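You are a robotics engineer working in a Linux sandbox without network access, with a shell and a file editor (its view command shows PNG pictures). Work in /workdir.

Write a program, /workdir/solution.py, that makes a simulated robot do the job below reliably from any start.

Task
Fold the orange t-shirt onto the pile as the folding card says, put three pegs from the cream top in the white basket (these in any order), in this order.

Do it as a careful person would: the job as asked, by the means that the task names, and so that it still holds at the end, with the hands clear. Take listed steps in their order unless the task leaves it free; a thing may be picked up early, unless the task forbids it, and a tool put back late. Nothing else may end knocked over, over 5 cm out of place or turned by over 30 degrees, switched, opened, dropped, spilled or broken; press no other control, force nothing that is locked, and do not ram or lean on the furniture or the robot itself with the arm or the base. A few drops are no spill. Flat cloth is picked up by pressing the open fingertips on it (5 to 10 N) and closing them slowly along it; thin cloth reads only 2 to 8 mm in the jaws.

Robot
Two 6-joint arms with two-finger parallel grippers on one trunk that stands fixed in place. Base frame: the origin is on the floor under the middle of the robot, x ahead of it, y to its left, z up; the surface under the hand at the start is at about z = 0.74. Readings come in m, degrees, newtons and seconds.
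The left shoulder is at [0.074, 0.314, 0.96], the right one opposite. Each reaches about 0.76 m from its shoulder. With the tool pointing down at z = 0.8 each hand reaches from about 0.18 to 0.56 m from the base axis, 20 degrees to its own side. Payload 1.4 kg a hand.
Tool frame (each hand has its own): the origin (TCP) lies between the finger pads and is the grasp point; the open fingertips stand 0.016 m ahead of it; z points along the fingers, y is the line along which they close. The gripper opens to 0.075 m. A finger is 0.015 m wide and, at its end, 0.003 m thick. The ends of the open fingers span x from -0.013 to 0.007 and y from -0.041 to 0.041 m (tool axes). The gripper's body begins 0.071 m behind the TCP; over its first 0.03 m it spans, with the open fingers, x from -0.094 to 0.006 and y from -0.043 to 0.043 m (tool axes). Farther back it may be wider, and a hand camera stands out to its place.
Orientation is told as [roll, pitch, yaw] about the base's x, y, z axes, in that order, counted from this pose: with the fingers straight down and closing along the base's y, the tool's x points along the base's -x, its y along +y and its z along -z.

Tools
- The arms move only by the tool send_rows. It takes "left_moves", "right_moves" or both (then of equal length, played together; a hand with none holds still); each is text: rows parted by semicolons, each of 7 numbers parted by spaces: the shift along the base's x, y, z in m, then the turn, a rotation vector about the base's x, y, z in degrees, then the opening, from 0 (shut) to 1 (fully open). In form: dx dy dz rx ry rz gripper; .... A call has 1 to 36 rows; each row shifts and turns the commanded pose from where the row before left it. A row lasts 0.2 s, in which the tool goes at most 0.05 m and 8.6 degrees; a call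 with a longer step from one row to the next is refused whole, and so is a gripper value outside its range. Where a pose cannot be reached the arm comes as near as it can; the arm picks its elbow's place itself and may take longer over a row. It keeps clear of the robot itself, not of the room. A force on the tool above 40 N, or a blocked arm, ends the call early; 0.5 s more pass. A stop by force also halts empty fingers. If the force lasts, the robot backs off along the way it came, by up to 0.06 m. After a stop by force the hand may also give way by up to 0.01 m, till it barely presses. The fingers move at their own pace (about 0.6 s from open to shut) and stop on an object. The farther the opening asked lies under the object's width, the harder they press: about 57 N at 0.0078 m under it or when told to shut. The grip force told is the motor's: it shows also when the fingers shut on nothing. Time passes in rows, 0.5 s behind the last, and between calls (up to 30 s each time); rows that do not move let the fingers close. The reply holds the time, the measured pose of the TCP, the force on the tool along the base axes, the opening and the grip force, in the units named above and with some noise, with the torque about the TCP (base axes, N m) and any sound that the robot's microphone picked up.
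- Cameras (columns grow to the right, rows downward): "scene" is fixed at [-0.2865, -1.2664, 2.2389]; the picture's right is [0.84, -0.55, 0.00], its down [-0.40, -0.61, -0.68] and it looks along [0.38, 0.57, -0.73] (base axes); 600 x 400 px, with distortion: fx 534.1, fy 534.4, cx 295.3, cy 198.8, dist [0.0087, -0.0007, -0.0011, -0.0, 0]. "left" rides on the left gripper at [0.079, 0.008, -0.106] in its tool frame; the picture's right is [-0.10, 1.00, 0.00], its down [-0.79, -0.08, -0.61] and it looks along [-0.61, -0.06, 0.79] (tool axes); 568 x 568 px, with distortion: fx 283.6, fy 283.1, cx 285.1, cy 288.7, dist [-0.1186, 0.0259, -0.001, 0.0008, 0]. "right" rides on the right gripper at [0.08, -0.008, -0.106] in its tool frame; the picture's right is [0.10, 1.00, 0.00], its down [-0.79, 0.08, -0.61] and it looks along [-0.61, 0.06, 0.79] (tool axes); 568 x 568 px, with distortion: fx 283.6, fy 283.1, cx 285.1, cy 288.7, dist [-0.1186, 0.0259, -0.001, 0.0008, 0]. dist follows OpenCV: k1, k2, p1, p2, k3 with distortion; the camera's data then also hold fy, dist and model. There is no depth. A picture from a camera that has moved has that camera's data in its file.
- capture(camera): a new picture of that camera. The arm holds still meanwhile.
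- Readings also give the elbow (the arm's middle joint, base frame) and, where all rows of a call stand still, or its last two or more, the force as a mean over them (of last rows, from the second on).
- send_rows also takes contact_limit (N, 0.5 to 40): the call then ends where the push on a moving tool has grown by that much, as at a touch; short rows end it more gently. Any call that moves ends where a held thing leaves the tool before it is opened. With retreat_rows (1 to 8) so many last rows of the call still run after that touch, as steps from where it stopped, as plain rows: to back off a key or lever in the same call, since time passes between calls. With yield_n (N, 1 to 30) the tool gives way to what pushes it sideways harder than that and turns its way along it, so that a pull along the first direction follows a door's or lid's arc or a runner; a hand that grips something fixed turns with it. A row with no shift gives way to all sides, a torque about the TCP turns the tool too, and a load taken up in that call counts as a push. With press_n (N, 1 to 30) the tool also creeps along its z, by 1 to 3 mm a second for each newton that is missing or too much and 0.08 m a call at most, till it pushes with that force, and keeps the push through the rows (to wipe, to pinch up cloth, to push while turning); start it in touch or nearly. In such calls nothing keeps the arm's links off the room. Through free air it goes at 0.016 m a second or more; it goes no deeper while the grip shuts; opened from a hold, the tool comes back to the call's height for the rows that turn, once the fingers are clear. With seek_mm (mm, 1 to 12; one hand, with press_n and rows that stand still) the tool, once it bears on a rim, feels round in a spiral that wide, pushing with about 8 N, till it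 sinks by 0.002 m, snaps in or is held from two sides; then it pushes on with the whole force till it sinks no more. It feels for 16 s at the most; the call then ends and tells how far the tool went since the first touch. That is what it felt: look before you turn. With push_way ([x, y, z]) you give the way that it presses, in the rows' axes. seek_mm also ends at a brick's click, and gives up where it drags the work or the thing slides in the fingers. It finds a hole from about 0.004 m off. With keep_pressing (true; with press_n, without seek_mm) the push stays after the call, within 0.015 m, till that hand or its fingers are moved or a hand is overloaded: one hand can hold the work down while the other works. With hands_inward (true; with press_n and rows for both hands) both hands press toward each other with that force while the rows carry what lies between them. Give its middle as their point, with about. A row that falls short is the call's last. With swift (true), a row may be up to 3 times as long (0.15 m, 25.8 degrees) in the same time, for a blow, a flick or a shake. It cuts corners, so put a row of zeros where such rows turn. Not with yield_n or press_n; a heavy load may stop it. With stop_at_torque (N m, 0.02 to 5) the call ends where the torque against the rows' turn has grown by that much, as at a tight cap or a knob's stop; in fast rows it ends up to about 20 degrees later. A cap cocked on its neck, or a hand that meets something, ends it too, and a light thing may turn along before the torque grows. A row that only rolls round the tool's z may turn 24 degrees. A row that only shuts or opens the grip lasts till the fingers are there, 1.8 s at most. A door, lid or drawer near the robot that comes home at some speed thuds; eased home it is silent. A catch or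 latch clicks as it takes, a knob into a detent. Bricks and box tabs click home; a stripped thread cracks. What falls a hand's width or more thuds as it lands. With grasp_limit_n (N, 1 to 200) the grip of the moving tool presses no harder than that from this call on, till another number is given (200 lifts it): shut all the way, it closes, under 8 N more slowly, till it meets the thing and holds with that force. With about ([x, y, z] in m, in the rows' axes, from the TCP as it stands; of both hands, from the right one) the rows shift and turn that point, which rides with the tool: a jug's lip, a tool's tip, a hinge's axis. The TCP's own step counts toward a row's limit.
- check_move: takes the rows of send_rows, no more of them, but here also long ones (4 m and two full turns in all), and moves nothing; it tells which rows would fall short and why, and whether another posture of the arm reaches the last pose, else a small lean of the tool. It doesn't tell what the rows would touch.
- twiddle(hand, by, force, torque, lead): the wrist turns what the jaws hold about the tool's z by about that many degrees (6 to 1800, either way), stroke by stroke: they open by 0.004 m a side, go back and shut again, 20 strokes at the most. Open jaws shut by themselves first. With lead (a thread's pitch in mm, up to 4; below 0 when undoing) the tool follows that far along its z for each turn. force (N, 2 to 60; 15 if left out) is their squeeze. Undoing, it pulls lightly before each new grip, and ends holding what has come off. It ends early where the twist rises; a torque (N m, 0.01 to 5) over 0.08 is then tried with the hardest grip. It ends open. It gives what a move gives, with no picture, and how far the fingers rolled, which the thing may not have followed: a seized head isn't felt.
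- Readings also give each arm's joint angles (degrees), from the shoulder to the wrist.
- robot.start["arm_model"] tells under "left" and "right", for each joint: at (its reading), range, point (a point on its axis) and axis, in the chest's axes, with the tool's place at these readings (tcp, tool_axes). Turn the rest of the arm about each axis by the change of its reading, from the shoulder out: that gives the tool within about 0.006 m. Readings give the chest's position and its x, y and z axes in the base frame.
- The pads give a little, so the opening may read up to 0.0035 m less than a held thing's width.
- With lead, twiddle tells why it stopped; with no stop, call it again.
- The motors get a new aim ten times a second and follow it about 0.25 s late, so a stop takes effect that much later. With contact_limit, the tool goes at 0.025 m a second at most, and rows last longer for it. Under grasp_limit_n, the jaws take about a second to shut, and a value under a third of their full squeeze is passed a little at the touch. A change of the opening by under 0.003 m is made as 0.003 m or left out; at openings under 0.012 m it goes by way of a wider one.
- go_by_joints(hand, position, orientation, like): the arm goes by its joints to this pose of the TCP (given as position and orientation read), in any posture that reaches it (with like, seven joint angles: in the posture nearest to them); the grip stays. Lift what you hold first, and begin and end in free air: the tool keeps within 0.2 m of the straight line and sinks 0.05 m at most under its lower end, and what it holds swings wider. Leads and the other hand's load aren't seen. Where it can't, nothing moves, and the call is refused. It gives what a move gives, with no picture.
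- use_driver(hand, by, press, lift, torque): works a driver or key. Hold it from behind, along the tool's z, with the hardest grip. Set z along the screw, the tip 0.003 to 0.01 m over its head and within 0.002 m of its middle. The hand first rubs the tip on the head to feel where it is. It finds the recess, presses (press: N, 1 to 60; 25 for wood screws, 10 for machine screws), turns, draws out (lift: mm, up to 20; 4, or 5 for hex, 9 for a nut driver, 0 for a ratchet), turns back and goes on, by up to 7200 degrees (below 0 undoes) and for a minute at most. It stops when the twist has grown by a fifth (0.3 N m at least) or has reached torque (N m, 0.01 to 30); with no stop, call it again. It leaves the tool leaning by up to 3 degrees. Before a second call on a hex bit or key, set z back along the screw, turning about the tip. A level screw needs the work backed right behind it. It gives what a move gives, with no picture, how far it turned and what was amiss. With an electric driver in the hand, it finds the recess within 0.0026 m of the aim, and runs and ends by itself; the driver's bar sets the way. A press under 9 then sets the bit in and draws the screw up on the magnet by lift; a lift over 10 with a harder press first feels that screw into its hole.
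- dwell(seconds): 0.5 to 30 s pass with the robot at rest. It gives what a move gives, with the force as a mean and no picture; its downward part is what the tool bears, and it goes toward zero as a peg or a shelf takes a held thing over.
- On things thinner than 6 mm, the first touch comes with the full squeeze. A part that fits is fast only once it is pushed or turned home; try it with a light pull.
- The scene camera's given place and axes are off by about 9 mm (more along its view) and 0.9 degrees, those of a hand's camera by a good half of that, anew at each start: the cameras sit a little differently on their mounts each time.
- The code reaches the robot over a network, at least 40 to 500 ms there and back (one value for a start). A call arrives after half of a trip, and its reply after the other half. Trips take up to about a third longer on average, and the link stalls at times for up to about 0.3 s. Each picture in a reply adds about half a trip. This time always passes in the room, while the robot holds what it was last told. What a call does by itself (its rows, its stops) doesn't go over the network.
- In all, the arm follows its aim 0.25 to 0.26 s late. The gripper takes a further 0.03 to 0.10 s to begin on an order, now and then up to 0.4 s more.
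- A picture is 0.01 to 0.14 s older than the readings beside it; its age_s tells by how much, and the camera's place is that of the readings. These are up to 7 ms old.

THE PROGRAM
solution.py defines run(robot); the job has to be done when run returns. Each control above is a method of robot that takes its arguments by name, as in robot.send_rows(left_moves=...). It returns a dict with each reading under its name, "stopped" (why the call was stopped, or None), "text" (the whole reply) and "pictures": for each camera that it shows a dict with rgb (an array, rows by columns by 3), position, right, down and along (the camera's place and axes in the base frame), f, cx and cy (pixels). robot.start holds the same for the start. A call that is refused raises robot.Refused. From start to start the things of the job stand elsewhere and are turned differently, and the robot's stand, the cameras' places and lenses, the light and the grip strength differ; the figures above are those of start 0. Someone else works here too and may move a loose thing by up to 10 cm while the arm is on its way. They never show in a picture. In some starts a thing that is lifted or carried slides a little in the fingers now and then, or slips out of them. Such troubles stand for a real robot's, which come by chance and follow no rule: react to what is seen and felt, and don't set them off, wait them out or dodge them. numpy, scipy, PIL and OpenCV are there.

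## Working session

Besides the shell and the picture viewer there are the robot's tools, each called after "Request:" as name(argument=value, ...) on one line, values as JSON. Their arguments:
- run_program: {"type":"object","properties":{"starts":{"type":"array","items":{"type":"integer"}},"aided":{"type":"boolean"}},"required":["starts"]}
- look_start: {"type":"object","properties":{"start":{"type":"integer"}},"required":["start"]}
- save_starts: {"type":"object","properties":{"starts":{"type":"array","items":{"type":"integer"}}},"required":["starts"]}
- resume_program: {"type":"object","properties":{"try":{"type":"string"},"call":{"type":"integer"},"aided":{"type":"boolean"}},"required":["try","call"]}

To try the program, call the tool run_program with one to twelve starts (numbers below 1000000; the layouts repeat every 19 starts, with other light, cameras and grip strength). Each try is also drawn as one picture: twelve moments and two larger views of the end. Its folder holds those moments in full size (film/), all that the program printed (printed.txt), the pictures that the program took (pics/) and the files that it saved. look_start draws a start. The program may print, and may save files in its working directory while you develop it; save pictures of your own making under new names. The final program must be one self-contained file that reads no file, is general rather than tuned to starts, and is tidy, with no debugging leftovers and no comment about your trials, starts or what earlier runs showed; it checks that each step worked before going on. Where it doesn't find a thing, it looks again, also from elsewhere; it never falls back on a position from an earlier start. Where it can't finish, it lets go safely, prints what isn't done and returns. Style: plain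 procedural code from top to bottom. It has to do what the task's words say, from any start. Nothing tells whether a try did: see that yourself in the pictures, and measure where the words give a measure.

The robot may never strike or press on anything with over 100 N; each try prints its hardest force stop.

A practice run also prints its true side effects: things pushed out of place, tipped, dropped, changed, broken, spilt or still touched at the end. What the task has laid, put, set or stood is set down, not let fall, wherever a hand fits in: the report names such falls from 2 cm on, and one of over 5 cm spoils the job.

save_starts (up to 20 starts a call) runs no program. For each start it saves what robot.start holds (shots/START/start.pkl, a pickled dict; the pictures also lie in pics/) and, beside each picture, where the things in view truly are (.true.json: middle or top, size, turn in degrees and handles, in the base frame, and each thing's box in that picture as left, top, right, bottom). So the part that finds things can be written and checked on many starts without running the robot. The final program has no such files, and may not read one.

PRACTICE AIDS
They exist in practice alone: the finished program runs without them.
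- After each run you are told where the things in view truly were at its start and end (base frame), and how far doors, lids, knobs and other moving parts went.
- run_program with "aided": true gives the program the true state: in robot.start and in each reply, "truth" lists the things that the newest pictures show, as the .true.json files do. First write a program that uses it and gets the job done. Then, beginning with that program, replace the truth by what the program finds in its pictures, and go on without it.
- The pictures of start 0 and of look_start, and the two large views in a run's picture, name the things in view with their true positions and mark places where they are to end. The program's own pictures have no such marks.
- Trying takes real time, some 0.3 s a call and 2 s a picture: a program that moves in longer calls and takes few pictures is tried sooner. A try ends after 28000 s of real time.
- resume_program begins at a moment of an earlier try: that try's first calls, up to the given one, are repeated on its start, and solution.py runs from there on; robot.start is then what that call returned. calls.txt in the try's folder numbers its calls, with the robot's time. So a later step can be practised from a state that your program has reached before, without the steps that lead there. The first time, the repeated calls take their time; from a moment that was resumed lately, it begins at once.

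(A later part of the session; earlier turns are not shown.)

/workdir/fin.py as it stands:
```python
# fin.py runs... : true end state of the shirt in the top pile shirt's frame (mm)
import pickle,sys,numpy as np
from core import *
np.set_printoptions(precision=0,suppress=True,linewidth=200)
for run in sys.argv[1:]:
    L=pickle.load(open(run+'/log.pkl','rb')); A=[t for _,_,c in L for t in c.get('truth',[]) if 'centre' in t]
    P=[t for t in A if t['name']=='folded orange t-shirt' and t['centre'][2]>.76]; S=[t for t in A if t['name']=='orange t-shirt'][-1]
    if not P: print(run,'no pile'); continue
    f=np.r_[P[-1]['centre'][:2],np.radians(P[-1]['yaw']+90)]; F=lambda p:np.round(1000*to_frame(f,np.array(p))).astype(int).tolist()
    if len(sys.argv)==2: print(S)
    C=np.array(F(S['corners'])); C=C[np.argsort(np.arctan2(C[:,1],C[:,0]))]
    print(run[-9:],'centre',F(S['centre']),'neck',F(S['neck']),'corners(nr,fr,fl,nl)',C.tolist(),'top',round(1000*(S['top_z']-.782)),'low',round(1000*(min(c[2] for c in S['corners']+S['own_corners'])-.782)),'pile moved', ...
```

```bash
cd /workdir; cat dev.py; cat see.py
```

```text
# ================================================================ development only
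import os, pickle, time, sys, traceback
np.set_printoptions(precision=4, suppress=True, linewidth=200)
LOG, T0, JOB = [], time.time(), {}
def say(*a):
    with open("say.txt", "a") as f: print(*a, file=f)
class Spy:
    def __init__(self, robot):
        self.robot, self.start, self.n, self.refused = robot, robot.start, 0, robot.Refused
        self.Refused = robot.Refused
        LOG.append(("start", {}, robot.start))
    def __getattr__(self, name):
        def call(**kw):
            r = getattr(self.robot, name)(**kw); self.n += 1
            LOG.append((name, kw, r))
            if "t" in r:
                extra = [l for l in r["text"].split("\n") if any(w in l for w in ("reach", "sound", "heard", "itself", "left the", "slid"))]
                say(f"  #{self.n} {name} {[k for k in kw if 'moves' not in k]} t={r['t']} wall={time.time()-T0:.0f} stop={r['stopped']}", *[f"| {h[0]} {r[h+'_position']} F{r[h+'_force']} w{r[h+'_width']} {r[h+'_gripper_force']}" for h in HANDS if h + "_moves" in kw], *extra)
            return r
        return call
def start_number():
    return int(os.getcwd().split("start")[-1].split("_")[0])
def truth(name):
    for _, _, r in LOG[::-1]:
        for t in r.get("truth", []):
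            if t["name"] == name and "centre" in t: return t
def truth_frame(T):
    c = np.array(T['own_corners'])[:, :2]; o = (c[0] + c[1]) / 2; u = (c[2] + c[3]) / 2 - o
    v = (c[0] - c[1]) + (c[3] - c[2]); u2 = np.array([v[1], -v[0]]); u = u2 * np.sign(u2 @ u)
    return np.r_[o, bearing(u)]
SHOTS, STAGE = [], ["survey"]
def stage(tag): STAGE[0] = tag
def snap(job, tag, *names):
    for n in names: keep(look(job, n), tag=tag)
def keep(*views, tag=None):
    for v in views: SHOTS.append((tag or STAGE[0], {k: x for k, x in v.items() if k not in ("smooth", "edges", "tint")}))
def miss(job, hands):
    out = []
    for h in hands:
        tip, axes = true_pose(job, h)
        out += [h[0], np.round((tip - job[h]["goal"][0]) * 1000, 1), "rot", np.round(np.degrees(axes.T @ turn_vector(axes @ job[h]["goal"][1].T)), 1)]
    return out
def as_mine(job, t, turn_by=0):
    return np.r_[to_world(job["first"], to_frame(job["true0"], np.array((t.get("centre") or t["top"])[:2]))), wrap(np.radians(t["yaw"] + turn_by) + wrap(job["first"][2] - job["true0"][2]))]
def all_truth(): return [t for _, _, r in LOG for t in r.get("truth", [])]
def true_pile(job):
    T = [t for t in all_truth() if t["name"] == "folded orange t-shirt" and "centre" in t and t["centre"][2] > 0.76]
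    return as_mine(job, T[-1], 90) if T and "true0" in job else np.zeros(3)
def true_on_pile():
    A = [t for t in all_truth() if "centre" in t]; P = [t for t in A if t["name"] == "folded orange t-shirt" and t["centre"][2] > .76]; S = [t for t in A if t["name"] == "orange t-shirt"][-1]
    if not P: return None
    f = np.r_[P[-1]["centre"][:2], np.radians(P[-1]["yaw"] + 90)]; C = 1000 * to_frame(f, np.array(S["corners"])); C = C[np.argsort(np.arctan2(C[:, 1], C[:, 0]))]
    return (1000 * to_frame(f, np.array(S["centre"]))).round().tolist(), round(1000 * bearing(C[1] - C[0] + C[2] - C[3])), round(1000 * (bearing(C[3] - C[0]) - np.pi / 2)), "top", round(1000 * (S["top_z"] - .782))
def true_stack():
    A = [t for t in all_truth() if t["name"] == "folded orange t-shirt" and "centre" in t]; P = [t for t in A if t["centre"][2] > .76]; Q = [t for t in A if t["centre"][2] < .76]
    return (np.round(1000 * to_frame(np.r_[P[-1]["centre"][:2], np.radians(P[-1]["yaw"] + 90)], np.array(Q[-1]["centre"]))), Q[-1]["yaw"] - P[-1]["yaw"]) if P and Q else None
def true_peg(job, found):
    T = [as_mine(job, t) for t in LOG[-1][2].get("truth", []) if t["name"] == "peg"]
    return min([(found - t)[:2] * 1000 for t in T], key=np.linalg.norm) if T else None
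def mark(job, tag, **extra):
    state = {k: v for k, v in job.items() if k not in ("robot", "reply", "opening views")}
    pickle.dump((job["robot"].n, state, extra), open(f"mark_{tag}.pkl", "wb"))
    say("MARK", tag, "call", job["robot"].n)
_run = run
def run(robot):
    try:
        _run(Spy(robot))
    except Exception:
        say(traceback.format_exc()); print(traceback.format_exc()[-300:])
    finally:
        pickle.dump(SHOTS, open("shots.pkl", "wb"))
        pickle.dump([(a, b, {k: v for k, v in c.items() if k != "pictures"}) for a, b, c in LOG], open("log.pkl", "wb"))
def mock_patch(m):
    global track, fold_line, find_shape, blue_things
    fold_line = lambda *a, **k: np.poly1d([0.092])
    track = lambda views, frame, *a, **k: (frame, 100)
    _find = find_shape
    find_shape = lambda views, votes, outline, *a: (JOB.get('job', {}).get('pile', m.pile), 1.0) if outline is PILE else (m.basket, 1.0) if outline is BASKET else _find(views, votes, outline, *a)
    blue_things = lambda view: [(p.copy(), PEG) for p in m.pegs] + m.trays
    global unfolded_parts, print_patches, find_near, within_reach, true_on_pile
    unfolded_parts = lambda *a: {}
    true_on_pile = lambda: 0
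    print_patches = lambda view, f, z: np.c_[np.full(6, 0.07 + 0.01 * (z > 0.79)), np.linspace(-0.06, 0.06, 6), [1, 2, 3, 1, 2, 3]]
    find_near = lambda job, views, frame, *a: frame
    _within = within_reach
    def within_reach(job, hand, tip, axes, *a):
        out = _within(job, hand, tip, axes, *a); caller = sys._getframe(1).f_code.co_name; gap = np.linalg.norm(out[0] - tip)
        if gap > 0.005 and caller in ("place", "pose", "fold_over", "carry_end", "end_grasp", "pat", "push_pile", "let_go"):
            m.short[STAGE[0], caller, hand] = max(round(gap * 1000), m.short.get((STAGE[0], caller, hand), 0))
        return out
    m.short = {}
    global edges_facing, begin
    edges_facing = lambda *a: np.array([[0, LANE], [0, -LANE]] * 3)
    _begin = begin
    def begin(robot):
        JOB["job"] = _begin(robot); return JOB["job"]
    global set_down
    _set = set_down
    def set_down(job, *a):
        p = _set(job, *a); m.pegs[m.last] = p.copy(); return p
    global pick_peg
    _pick = pick_peg
    def pick_peg(job, hand, peg):
        m.last = int(np.argmin([np.linalg.norm((p - peg)[:2]) for p in m.pegs])); m.width = 0.012; return _pick(job, hand, peg)


# ---------------------------------------------------------------- finding the basket and the pegs

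def tint(view):
    """How much bluer each pixel is than the cream table top."""
    if "tint" not in view:
        r, g, b = np.moveaxis(np.log(smooth(view) + 4), -1, 0)
        blue = b - (r + g) / 2
        view["tint"] = blue - np.percentile(blue[bare_mask(view) > 0], 30)
    return view["tint"]


def white_votes(view):
    bare = cv2.erode(bare_mask(view), np.ones((7, 7), np.uint8))
    return np.clip((cv2.GaussianBlur(tint(view), (0, 0), 1.5) - 0.055) / 0.03, -1, 1) * bare - orange_mask(view)


def blue_things(view, z=TABLE):
    """Each blue thing that the picture shows on this level: its frame, its half length and half width."""
    blue = (tint(view) > 0.55) & (smooth(view)[..., 2] > 1.15 * smooth(view)[..., 1])
    _, labels, stats, _ = cv2.connectedComponentsWithStats(
        cv2.morphologyEx(blue.astype(np.uint8), cv2.MORPH_CLOSE, np.ones((5, 5), np.uint8)))
    things = []
    for label, (left, top, width, height, area) in enumerate(stats[1:], 1):
        if area < 40 or min(left, top) < 2 or left + width > labels.shape[1] - 2 or top + height > labels.shape[0] - 2:
            continue
        points = on_level(view, sight_lines(view, np.argwhere(labels == label)[:, ::-1]), z + 0.007)[:, :2]
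        frame = np.r_[points.mean(0), bearing(np.linalg.eigh(np.cov(points.T))[1][:, 1])]
        low, high = np.percentile(to_frame(frame, points), [0.5, 99.5], axis=0)
        if np.linalg.norm(at(frame, z) - view["place"]) < 0.7:
            things.append((np.r_[to_world(frame, (low + high) / 2), frame[2]], (high - low) / 2))
    return things


def find_pegs(views):
    """The pegs' frames, best seen first, and the other blue things."""
    things = [thing for view in views for thing in blue_things(view)]
    others = [(frame, half) for frame, half in things if 0.03 < half[1] and half[0] < 0.12]
    pegs = []
    for frame, half in sorted(things, key=lambda thing: abs(thing[1][0] - PEG[0]) + abs(thing[1][1] - PEG[1])):
        known = others + [(peg, PEG) for peg in pegs]
        if 0.018 < half[0] < 0.052 and half[1] < 0.022 and clearance(known, frame[None, :2]) > 0.01:
            pegs.append(frame)
    return pegs, others


def look_around(job, round_):
    """Pictures of the table to the left and to the right of the shirt's first place; other ones in each round."""
    y = to_world(job["first"], MIDDLE)[1]
    sides = {"left": min(y + 0.5, 0.42), "right": y - 0.42}
    views = []
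    for x, z, inward, yaw in (((0.29, 1.0, 0.04, 0.0), (0.44, 0.97, -0.04, 0.0)),
                              ((0.3, 1.0, 0.2, 0.0), (0.36, 0.98, -0.02, -0.45)))[round_ % 2]:
        travel(job, {hand: within_reach(job, hand, np.array([x, sides[hand] - SIDE[hand] * inward, z]),
                                        tool_axes(SIDE[hand] * yaw)) + (1.0,) for hand in HANDS})
        views += [look(job, hand) for hand in HANDS]
    keep(*views)
    return views


def find_basket(job, views):
    """The basket's frame and how well it is seen. The cards behind the pile are white too and are left out."""
    cards = to_world(np.r_[to_world(job["first"], MIDDLE), 0], [[-2, -0.1], [2, -0.1], [2, -2], [-2, -2]])
    return find_shape(views, white_votes, BASKET, range(0, 180, 5), BASKET_RIM, cards)


def find_things(job, shirt):
    """Finds the pile, the basket and the pegs."""
    views = []
    for round_ in range(2):
        views += look_around(job, round_)
        pile, pile_seen = find_shape(views, orange_votes, PILE, range(-45, 46, 5), TABLE + 0.025, to_world(shirt, OUTLINE))
        job["pile"] = track(views, pile, PILE, heights=PILE_HEIGHTS)[0]
        job["basket"], basket_seen = find_basket(job, views)
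        job["pegs"], job["others"] = find_pegs(views)
        say("THINGS", pile_seen, basket_seen, job["pile"], job["basket"], job["pegs"], len(job["others"]))
        if pile_seen > 0.55 and basket_seen > 0.65 and len(job["pegs"]) >= 3:
            break
    if pile_seen < 0.4:
        raise Trouble("the pile is not to be seen")


def things_on_table(job):
    return [(job["pile"], PILE[1]), (job["basket"], BASKET[1])] + [(peg, PEG) for peg in job["pegs"]] + job["others"]
```

```bash
cd /workdir; ls runs | tail -8; python3 ctop.py v/a.png 6 0.0012 packet:right,round0:right,end:right,end:left,done,patted runs/024_*; python3 fin.py runs/024_*
```

```text
023_start62
023_start64
024_start19
024_start22
024_start26
024_start29
024_start31
024_start35
4_start19 centre [16, 242] neck [-95, 260] corners(nr,fr,fl,nl) [[99, 144], [113, 319], [-84, 316], [-99, 186]] top 8 low -40 pile moved [-14. 309.] 9.0
4_start22 centre [-10, 36] neck [91, -13] corners(nr,fr,fl,nl) [[-50, -84], [77, -97], [110, 108], [-114, 118]] top 30 low -34 pile moved [-12.   3.] -3.0
4_start26 centre [-14, 10] neck [98, -6] corners(nr,fr,fl,nl) [[-115, -68], [79, -96], [99, 75], [-83, 91]] top 46 low 1 pile moved [-13.   7.] -1.0
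4_start29 centre [-22, 6] neck [90, -8] corners(nr,fr,fl,nl) [[-101, -93], [80, -103], [77, 90], [-99, 87]] top 41 low 1 pile moved [20.  8.] -1.0
4_start31 centre [15, 264] neck [-95, 258] corners(nr,fr,fl,nl) [[119, 184], [103, 358], [-93, 314], [-86, 180]] top -7 low -41 pile moved [-98. 369.] 11.0
4_start35 centre [-26, 18] neck [12, 95] corners(nr,fr,fl,nl) [[-129, -34], [80, -100], [91, 62], [-57, 125]] top 54 low 0 pile moved [-44.  39.] -5.0
```

View /workdir/v/a.png

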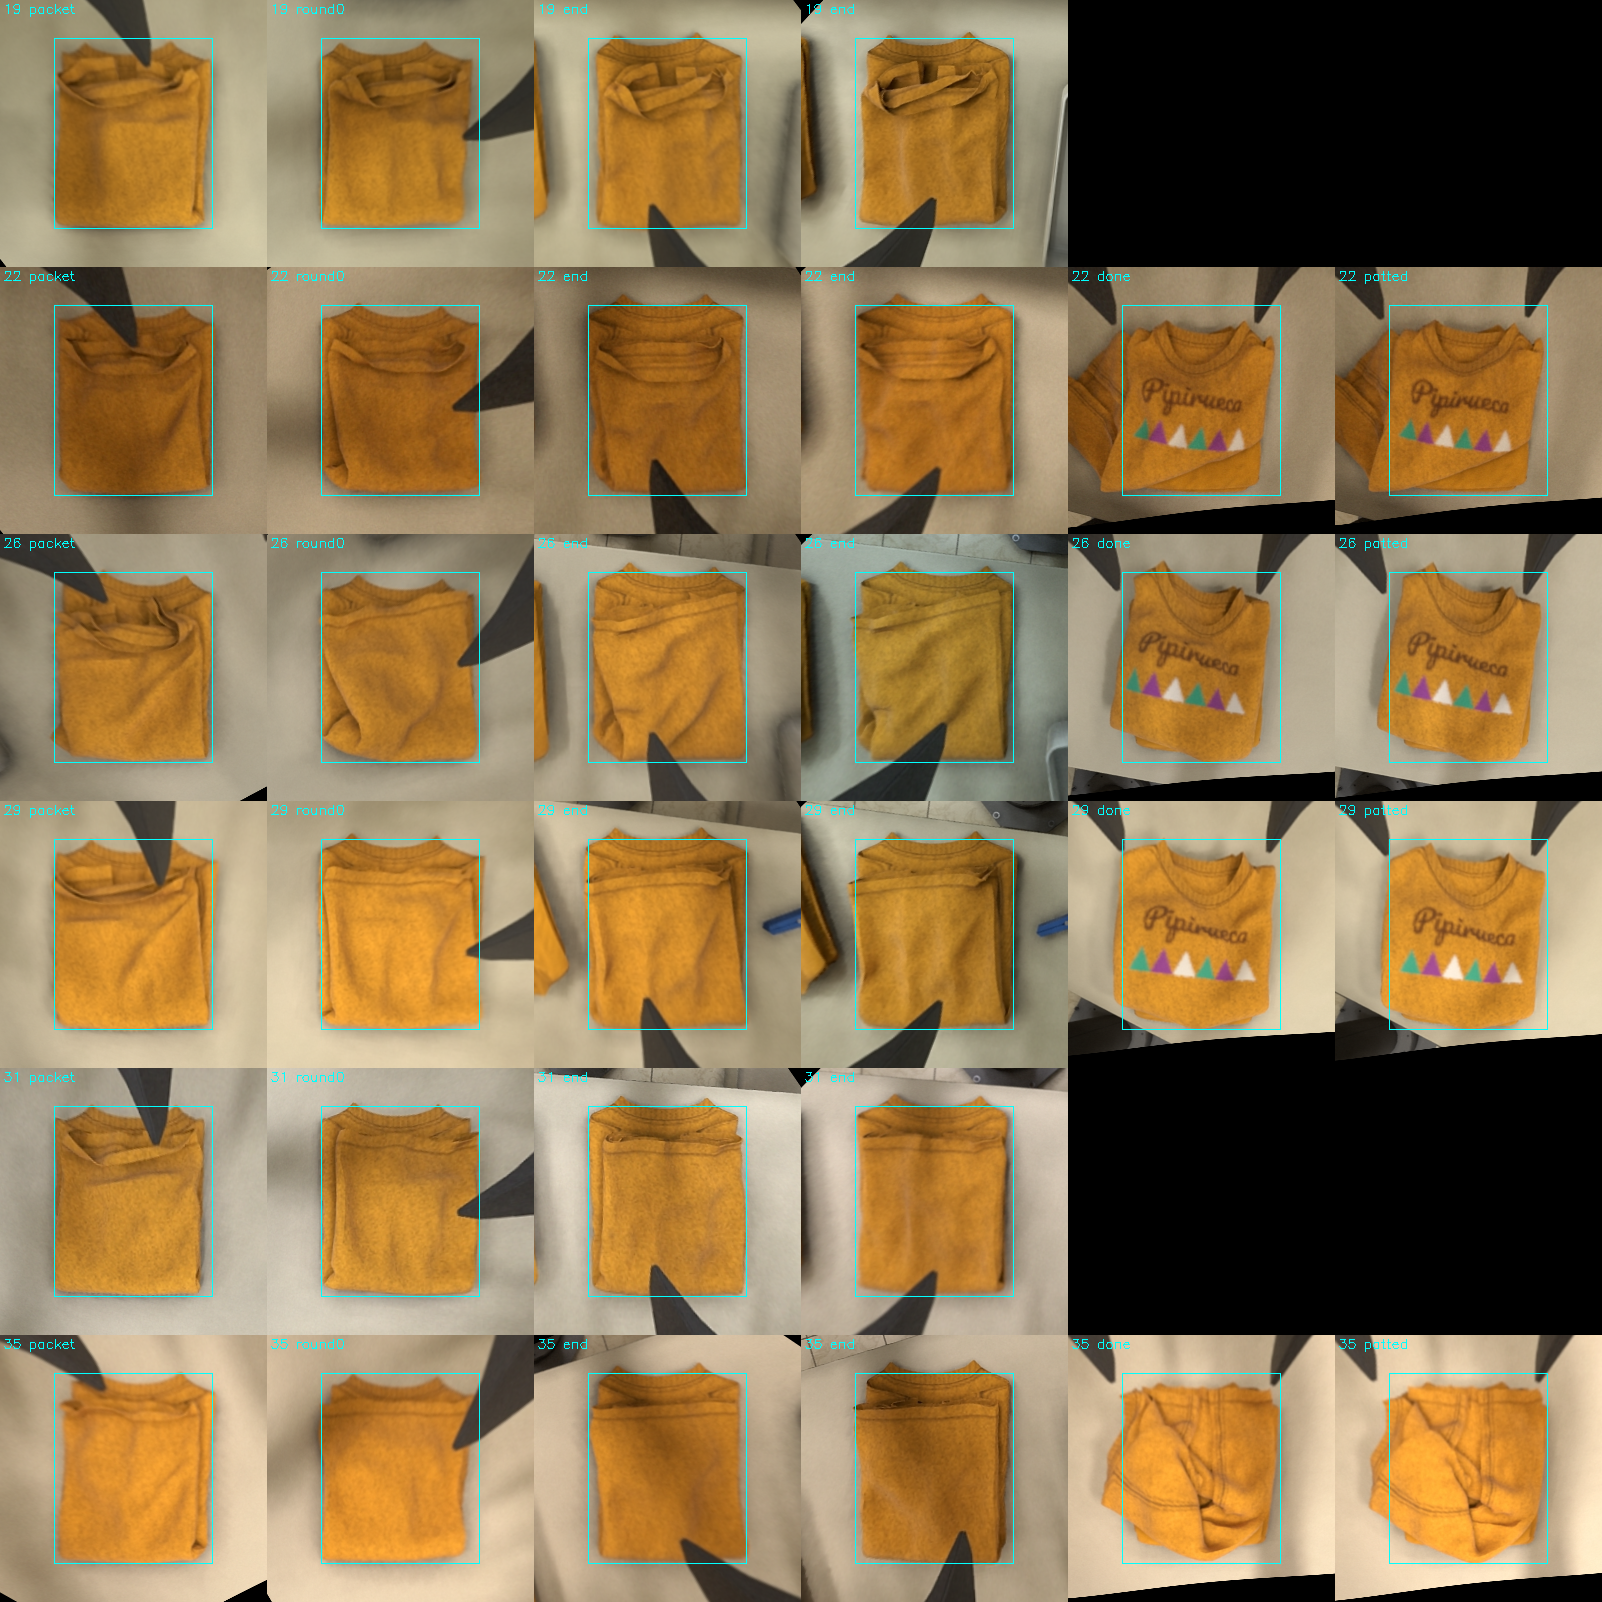

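```bash
cd /workdir; for s in 35 29 26; do echo "== $s"; sed -n '/^TURNED/,$p' runs/024_start$s/say.txt | grep -vE '^  #|^above|^near|^slid|^MARK|^cheapest' | cut -c1-230; done
```

```text
== 35
TURNED [  16.3246   16.5593 -102.3831]
down l [-2.8  2.6 -0.8] rot [ 0.4  0.7 -0.5] r [-1.9 -4.2 -1.7] rot [0.  1.4 0.2]
pinched [0.0033, 0.0043] [58.1, 47.6] l [ 0.2  1.4 -0.7] rot [-0.3  0.6 -0.5] r [ 1.  -5.6 -1.5] rot [1.1 1.5 0. ]
NECK [0.316  0.0057] 45
half end l [-7.1 -0.1  5. ] rot [ 0.8 -0.1 -0.1] r [-3.   4.3  3.2] rot [ 0.2  0.3 -0.5]
PACKET [ 0.5065 -0.1053 -0.3528] [ 4.0768 -2.8316 49.5558] 180
down l [-2.8  3.2 -2.6] rot [ 0.4  1.  -0.2] r [ 1.6 -1.1 -0.8] rot [ 0.3 -0.2  0.3]
PACKET [ 0.4569 -0.0204  1.1583] [  13.6586   -7.7223 -154.0551] 172
down l [-1.6  1.  -4. ] rot [ 0.3  0.6 -0.3] r [ 2.5 -1.1  0.6] rot [ 0.5 -0.3 -0. ]
PACKET [0.3907 0.0653 2.8073] [  10.6556  -14.7147 -170.2581] 120
PILE [ 0.488  -0.4963 -0.3995] [-0.7673 -6.8956 24.5587] 91 error [  2.9435  10.3436 -16.139 ] 0.8069902 stack (array([-5.,  7.]), -3.0)
laying place [ 0.455  -0.2    -0.0995] [-0.033   0.2963  0.3   ] left reach 0.6841707638999865 slant 0.360355808587264 strain 0.5199999999999999
down r [ 0.3  0.2 -4. ] rot [ 0.2 -0.4 -0.4]
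PILE [ 0.4661 -0.2216 -0.0525] [ 11.0954 -21.5582  47.0114] 138 error [ 6.2264  1.141  34.1664] 0.74906194 stack (array([ 11., -28.]), -5.0)
BOTH [-16.7527   3.7915  20.8611] [array([-22.3802,   8.8908, -35.692 ]), array([ 4.2081,  0.7101, 36.115 ])]
PACKET [0.389  0.0668 2.8441] [-1.6563  1.526  36.796 ] 106
OPEN END [0.1678 0.1805] {'left': array([-15.1982, -12.2047,  -9.4194]), 'right': array([-20.4896, -12.9556,  -6.3463])}
down l [-0.8  2.9  0.4] rot [ 0.5  0.7 -0.7] r [-2.6 -2.5 -2.1] rot [-0.4  1.6  0.1]
pinched [0.0053, 0.0023] [53.8, 57.8] l [5.4 0.7 1. ] rot [-0.7  0.6 -0.1] r [-2.  -1.4 -2.2] rot [-0.1  1.4  0.4]
down r [-3.2 -2.2 -1.7] rot [-0.   1.6  0.5]
pinched [0.0017] [45.7] r [-7.4 -0.9 -2.9] rot [-0.5  1.7  0.9]
down r [-2.5 -2.6 -2.4] rot [-0.4  1.4 -0.2]
pinched [0.0033] [58.1] r [-0.3 -2.7 -2.7] rot [ 0.2  1.  -0. ]
down r [-1.5 -1.3 -1.5] rot [-0.3  1.1  0.4]
pinched [0.0033] [58.1] r [-1.7 -1.9 -2.7] rot [0.4 1.2 0.6]
over l [-0.6 -0.8 -2.7] rot [0.8 0.5 0.2] r [ 2.2  3.2 -1.9] rot [-0.   0.4  0.4]
landed l [-6.8 -0.7  4.7] rot [ 1.3  0.3 -0.3] r [-3.9  1.8 -0.2] rot [0.1 0.6 1.3] ([-31.0, 20.0], -277, -236, 'top', 60)
DONE ([-23.0, 22.0], -308, -401, 'top', 58)
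SQUARE 0 true ([-25.0, 24.0], -252, -246, 'top', 52) pile [ 16.7527  -3.7915 -20.8611]
push [ 0.0315 -0.1369] -0.16685305008308005 [[0.0, 0.0], [inf, inf]]
pushed r [ 0.4  3.5 -8.5] rot [-0.2 -1.   0.1]
PILE [ 0.4582 -0.3423 -0.4472] [  -7.3374   15.3527 -214.5444] 56 error [ -10.7359   12.4224 -133.6435] 0.7556573 stack (array([ 8., -8.]), 0.0)
push [ 0.0756 -0.126 ] 0.047691301340035464 [[0.0, 0.0], [inf, 0.0]]
pushed r [-1.3  8.8 -6.4] rot [-1.2 -0.3  0. ]
PILE [ 0.4266 -0.4506 -0.6421] [ -45.32     38.0401 -242.6197] 50 error [ -14.4412   17.1266 -171.4922] 0.71659696 stack (array([ 4., -4.]), -1.0)
PILE [ 0.4398 -0.4543 -0.7515] [  13.2028   -3.7478 -109.3933] 82 error [  -1.2384   13.3788 -280.8855] 0.7836227 stack (array([ 4., -4.]), -1.0)
HOME [ -48.2056   42.0083 -352.013 ] ([-26.0, 18.0], -346, -424, 'top', 54)
== 29
TURNED [ 8.8651 -0.0119 33.8549]
down l [-2.6  0.2  3. ] rot [ 0.1  0.1 -0.3] r [-2.7 -1.1 -0.5] rot [-0.4  0.6  0.1]
pinched [0.0064, 0.004] [16.5, 50.1] l [-5.3 -1.7  2.5] rot [ 0.8 -0.1 -0.6] r [ 3.6  0.7 -0.5] rot [ 0.8  0.7 -0.6]
NECK [0.3156 0.0035] 47
half end l [-2.2 -4.4  2.5] rot [-0.3 -0.4 -0.1] r [-2.   1.5  4. ] rot [0.1 0.  0.3]
PACKET [ 0.4884 -0.1045  0.3054] [  7.1213  -2.753  -28.4313] 273
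down l [-2.3  0.6 -1.7] rot [ 0.5  1.2 -0.2] r [ 2.  -1.8  1.6] rot [ 0.3 -0.4 -0. ]
PACKET [ 0.4261 -0.05    1.7711] [  1.8584  -7.7703 -52.386 ] 267
down l [ 0.2  0.9 -0.8] rot [-0.4  0.3 -0.3] r [ 2.2 -1.6  2. ] rot [ 0.2 -0.4 -0.2]
PACKET [0.3679 0.0142 3.2704] [  7.936   -5.8244 -71.1538] 217
PILE [ 0.4591 -0.6142  0.4574] [15.6977  1.0957  5.6589] 102 error [-3.3811  0.9082 -2.1193] 0.8180598 stack (array([-3.,  1.]), -2.0)
laying place [ 0.365  -0.22    0.1574] [-0.0941  0.3942 -0.3   ] left reach 0.5981365306118565 slant -0.07313755167123936 strain 0.12
down r [-3.   0.4 -3.9] rot [0.4 0.4 0.6]
PILE [ 0.3796 -0.2381  0.5075] [ 14.6446 -18.1262 350.129 ] 108 error [ 1.3506 -0.5183 13.1031] 0.75409967 stack (array([-5., -4.]), -3.0)
down r [ 1.5 -0.1 -3.8] rot [ 0.  -0.3 -0.1]
PILE [ 0.374  -0.2214  0.4784] [  9.038   -1.4077 321.0287] 83 error [-0.1645  0.2234  1.4561] 0.7558214 stack (array([-5., -4.]), -3.0)
down r [ 2.9  0.6 -4.3] rot [ 0.2 -0.3 -0.2]
PILE [ 0.3748 -0.2216  0.4847] [  9.8278  -1.5575 327.2996] 85 error [0.6254 0.0736 7.727 ] 0.7531954 stack (array([-5., -4.]), -3.0)
BOTH [-0.1202 -4.1403  3.7535] [array([  7.5741,  -7.7735, -29.2516]), array([ -6.8247,   7.1662, -48.4894])]
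PACKET [0.3664 0.0125 3.2739] [-1.5248 -1.7152  3.4753] 228
OPEN END [0.18   0.1969] {'left': array([-14.8835, -10.5147,  -6.3487]), 'right': array([-24.2509, -15.0387,  -8.1688])}
down l [-3.9  1.7 -0.2] rot [ 0.6  1.3 -1. ] r [-0.  -0.2  1. ] rot [-0.   0.9  0.5]
pinched [0.0062, 0.0036] [29.5, 50.3] l [0.  0.1 0.1] rot [-0.6  1.2 -0.7] r [ 5.6  0.7 -0.8] rot [1.4 1.1 0.4]
down r [-1.2 -2.6 -0.1] rot [-0.7  0.9  1. ]
pinched [0.0056] [6.7] r [-2.8 -1.8 -0.9] rot [-0.8  0.8  1.3]
over l [-1.8 -1.1 -2.3] rot [0.3 1.4 0.3] r [ 0.8  5.8 -1. ] rot [-1.4 -0.8  0.7]
landed l [ 1.3 -7.6  9. ] rot [ 0.1 -0.6  0.3] r [0.1 2.4 2.2] rot [-0.3 -0.1  0.7] ([-18.0, 10.0], -95, -67, 'top', 44)
DONE ([-18.0, 11.0], -43, -55, 'top', 45)
SQUARE 6 true ([-18.0, 11.0], -50, -60, 'top', 40) pile [ 0.1202  4.1403 -3.7535]
push [-0.0348 -0.1279] -0.007775350513386736 [[0.0, 0.0], [0.0, 0.0]]
pushed r [-0.7  2.1 -4.8] rot [-0.4 -0.9  0.5]
PILE [ 0.4218 -0.3364  0.4019] [ 19.3591  18.8617 -71.0401] 161 error [ -4.1047   2.9434 -57.6087] 0.7841367 stack (array([-5., -4.]), -3.0)
push [-0.0372 -0.1351] 0.027744701174098163 [[0.0, 0.0], [0.0, 0.0]]
pushed r [ 1.3  3.1 -3.6] rot [-0.4 -0.7  0.1]
PILE [ 0.4612 -0.458   0.3685] [ 20.7737  17.2974 -61.1896] 146 error [ -6.3601   0.0891 -56.1469] 0.7974532 stack (array([-4., -4.]), -3.0)
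push [-0.0582 -0.145 ] 0.08893426149751082 [[0.0, inf], [0.0, 0.0]]
pushed r [12.9  4.4 12.9] rot [-1.2 -0.7  0.5]
PILE [ 0.4804 -0.6023  0.403 ] [ 21.324   11.8767 -54.3656] 79 error [ -2.011    4.6706 -39.0316] 0.70657325 stack (array([ 3., 13.]), 1.0)
HOME [ 21.324   11.8767 -54.3656] ([-22.0, 6.0], -20, -12, 'top', 41)
== 26
TURNED [ 12.3968  10.4732 -72.1365]
down l [-1.4  2.7 -1.2] rot [ 0.6  0.9 -0.6] r [-2.1  0.3  2.5] rot [-0.1  0.9  0.9]
pinched [0.0032, 0.0051] [56.1, 47.2] l [ 4.1  0.3 -0.4] rot [-0.5  1.1 -0.1] r [-4.4  1.4  1.6] rot [-0.4  1.1  1.2]
NECK [ 0.3123 -0.0086] 35
half end l [-5.8 -2.2  1.5] rot [ 1.4  0.1 -0.7] r [-3.7  7.3  4.1] rot [-0.6 -0.1  0.4]
PACKET [ 0.5172 -0.1063 -0.3782] [ 5.2853 -6.5715 -6.038 ] 203
down l [-1.8 -0.8 -0.7] rot [ 0.4  0.6 -0.3] r [-2.3 -1.   0.3] rot [ 0.6  0.1 -0.1]
PACKET [ 0.469  -0.0828  1.3883] [ 10.392    0.3727 -93.4245] 217
down l [ 1.4  0.3 -0.4] rot [0.2 0.6 0.1] r [1.6 0.5 3.3] rot [ 0.2 -0.6  0.3]
PACKET [ 0.4077 -0.0681  3.2261] [   7.7119   -8.0547 -115.504 ] 161
PILE [ 0.5472 -0.5821  0.1647] [ 1.7883  3.3887 -8.1556] 111 error [7.1544 3.5733 6.0489] 0.8111271 stack (array([1., 9.]), -2.0)
laying place [ 0.44   -0.3     0.0647] [-0.1072  0.2821 -0.1   ] left reach 0.7205188006766583 slant 0.248479363197057 strain 0.6800000000000003
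down r [-6.2 -0.8 -4.6] rot [0.2 1.4 0.5]
PILE [ 0.4547 -0.3139  0.2826] [ 14.7035 -13.8788 217.8508] 104 error [ 5.3553  1.346  36.6332] 0.7427716 stack (array([2., 6.]), -3.0)
down r [ 1.5 -1.7 -3.9] rot [ 0.2 -0.2  0.1]
PILE [ 0.4493 -0.3037  0.2848] [  9.2605  -3.7123 220.0833] 92 error [ 4.7689  2.4343 38.8658] 0.74109226 stack (array([1., 5.]), -2.0)
down r [ 1.3 -1.8 -4.4] rot [ 0.2 -0.2 -0.4]
PILE [ 0.4448 -0.2971  0.1317] [ 4.7931  2.9388 66.9646] 69 error [ 5.285   8.0061 -9.5332] 0.7167533 stack (array([2., 5.]), -2.0)
BOTH [-4.7767 -0.2484 33.1729] [array([-19.4876,  -6.1568, -59.1798]), array([  3.3448,  11.1265, -45.7317])]
PACKET [ 0.4094 -0.067   3.2487] [ 1.6665  1.0072 22.6192] 158
OPEN END [0.1772 0.1806] {'left': array([-18.4805, -10.8662,  -4.6242]), 'right': array([-15.228 , -10.9827,  -7.0183])}
down l [-1.   3.2 -2.6] rot [ 0.4  1.5 -0.5] r [-3.2 -1.4 -1.5] rot [-1.2  1.2  0.9]
pinched [0.0029, 0.0042] [55.5, 55.2] l [ 1.1  2.2 -2.3] rot [-0.5  1.4 -0.6] r [ 2.   1.  -0.4] rot [-0.3  1.   0.6]
down l [-3.2  5.  -2.3] rot [ 0.7  1.9 -0.6] r [-4.3 -2.1 -0.6] rot [-1.2  0.7  1.1]
pinched [0.0019, 0.0029] [56.0, 55.9] l [-1.1  5.3 -2.5] rot [-0.4  2.4 -0.8] r [-3.4 -2.  -1.5] rot [-0.9  0.7  1.4]
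down l [-1.7  3.8 -0.8] rot [ 0.7  1.3 -0. ] r [-2.4 -2.  -0.4] rot [-1.   0.6  0.6]
pinched [0.0035, 0.0038] [56.0, 56.2] l [-1.3  3.1 -2.3] rot [ 0.6  1.4 -0.1] r [ 0.2 -0.7 -1. ] rot [-0.7  0.5  0.9]
down l [-1.   4.4 -1.6] rot [ 0.6  1.4 -0.2] r [-2.5 -1.1 -0.2] rot [-1.2  0.7  1.3]
pinched [0.0058, 0.0029] [49.9, 55.9] l [-1.8  5.2 -3. ] rot [ 0.6  1.4 -0.4] r [-2.6 -0.7 -1.8] rot [-1.   0.5  1.6]
down r [-1.9 -1.2  0.6] rot [-0.4  0.8  0.7]
pinched [0.0038] [56.0] r [3.7 1.4 0.4] rot [0.8 0.5 0.3]
over l [-1.3  4.6  0.2] rot [ 0.4  1.4 -0.1] r [-1.   3.9 -1.2] rot [-0.4 -0.5 -0.3]
landed l [-0.  -3.1  7.6] rot [ 0.4  0.1 -0. ] r [-0.7 -0.4  1.1] rot [0.2 0.5 0.1] ([-18.0, 13.0], -167, -203, 'top', 66)
DONE ([-16.0, 14.0], -144, -209, 'top', 47)
SQUARE 6 true ([-16.0, 15.0], -154, -197, 'top', 41) pile [  4.7767   0.2484 -33.1729]
push [ 0.0314 -0.1461] -0.004835373386966185 [[0.0, 0.0], [0.0, 0.0]]
pushed r [3.5 5.1 0.4] rot [ 0.5 -0.8  0.5]
PILE [ 0.4742 -0.4316  0.0573] [ -16.7657   12.0983 -112.2729] 142 error [  3.8969  11.9515 -83.9353] 0.787796 stack (array([1., 6.]), -3.0)
push [ 0.0643 -0.1544] 0.10743752464758968 [[0.0, np.float64(1.3)], [0.0, 0.0]]
pushed r [2.3 6.2 9.7] rot [-0.2  0.1 -0. ]
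PILE [ 0.5326 -0.5749  0.1175] [-14.5946   7.1792 -47.1965] 111 error [  5.4471   3.5471 -23.6943] 0.7264085 stack (array([-1., 15.]), -1.0)
HOME [-14.5946   7.1792 -47.1965] ([-14.0, 10.0], -115, -200, 'top', 46)
```

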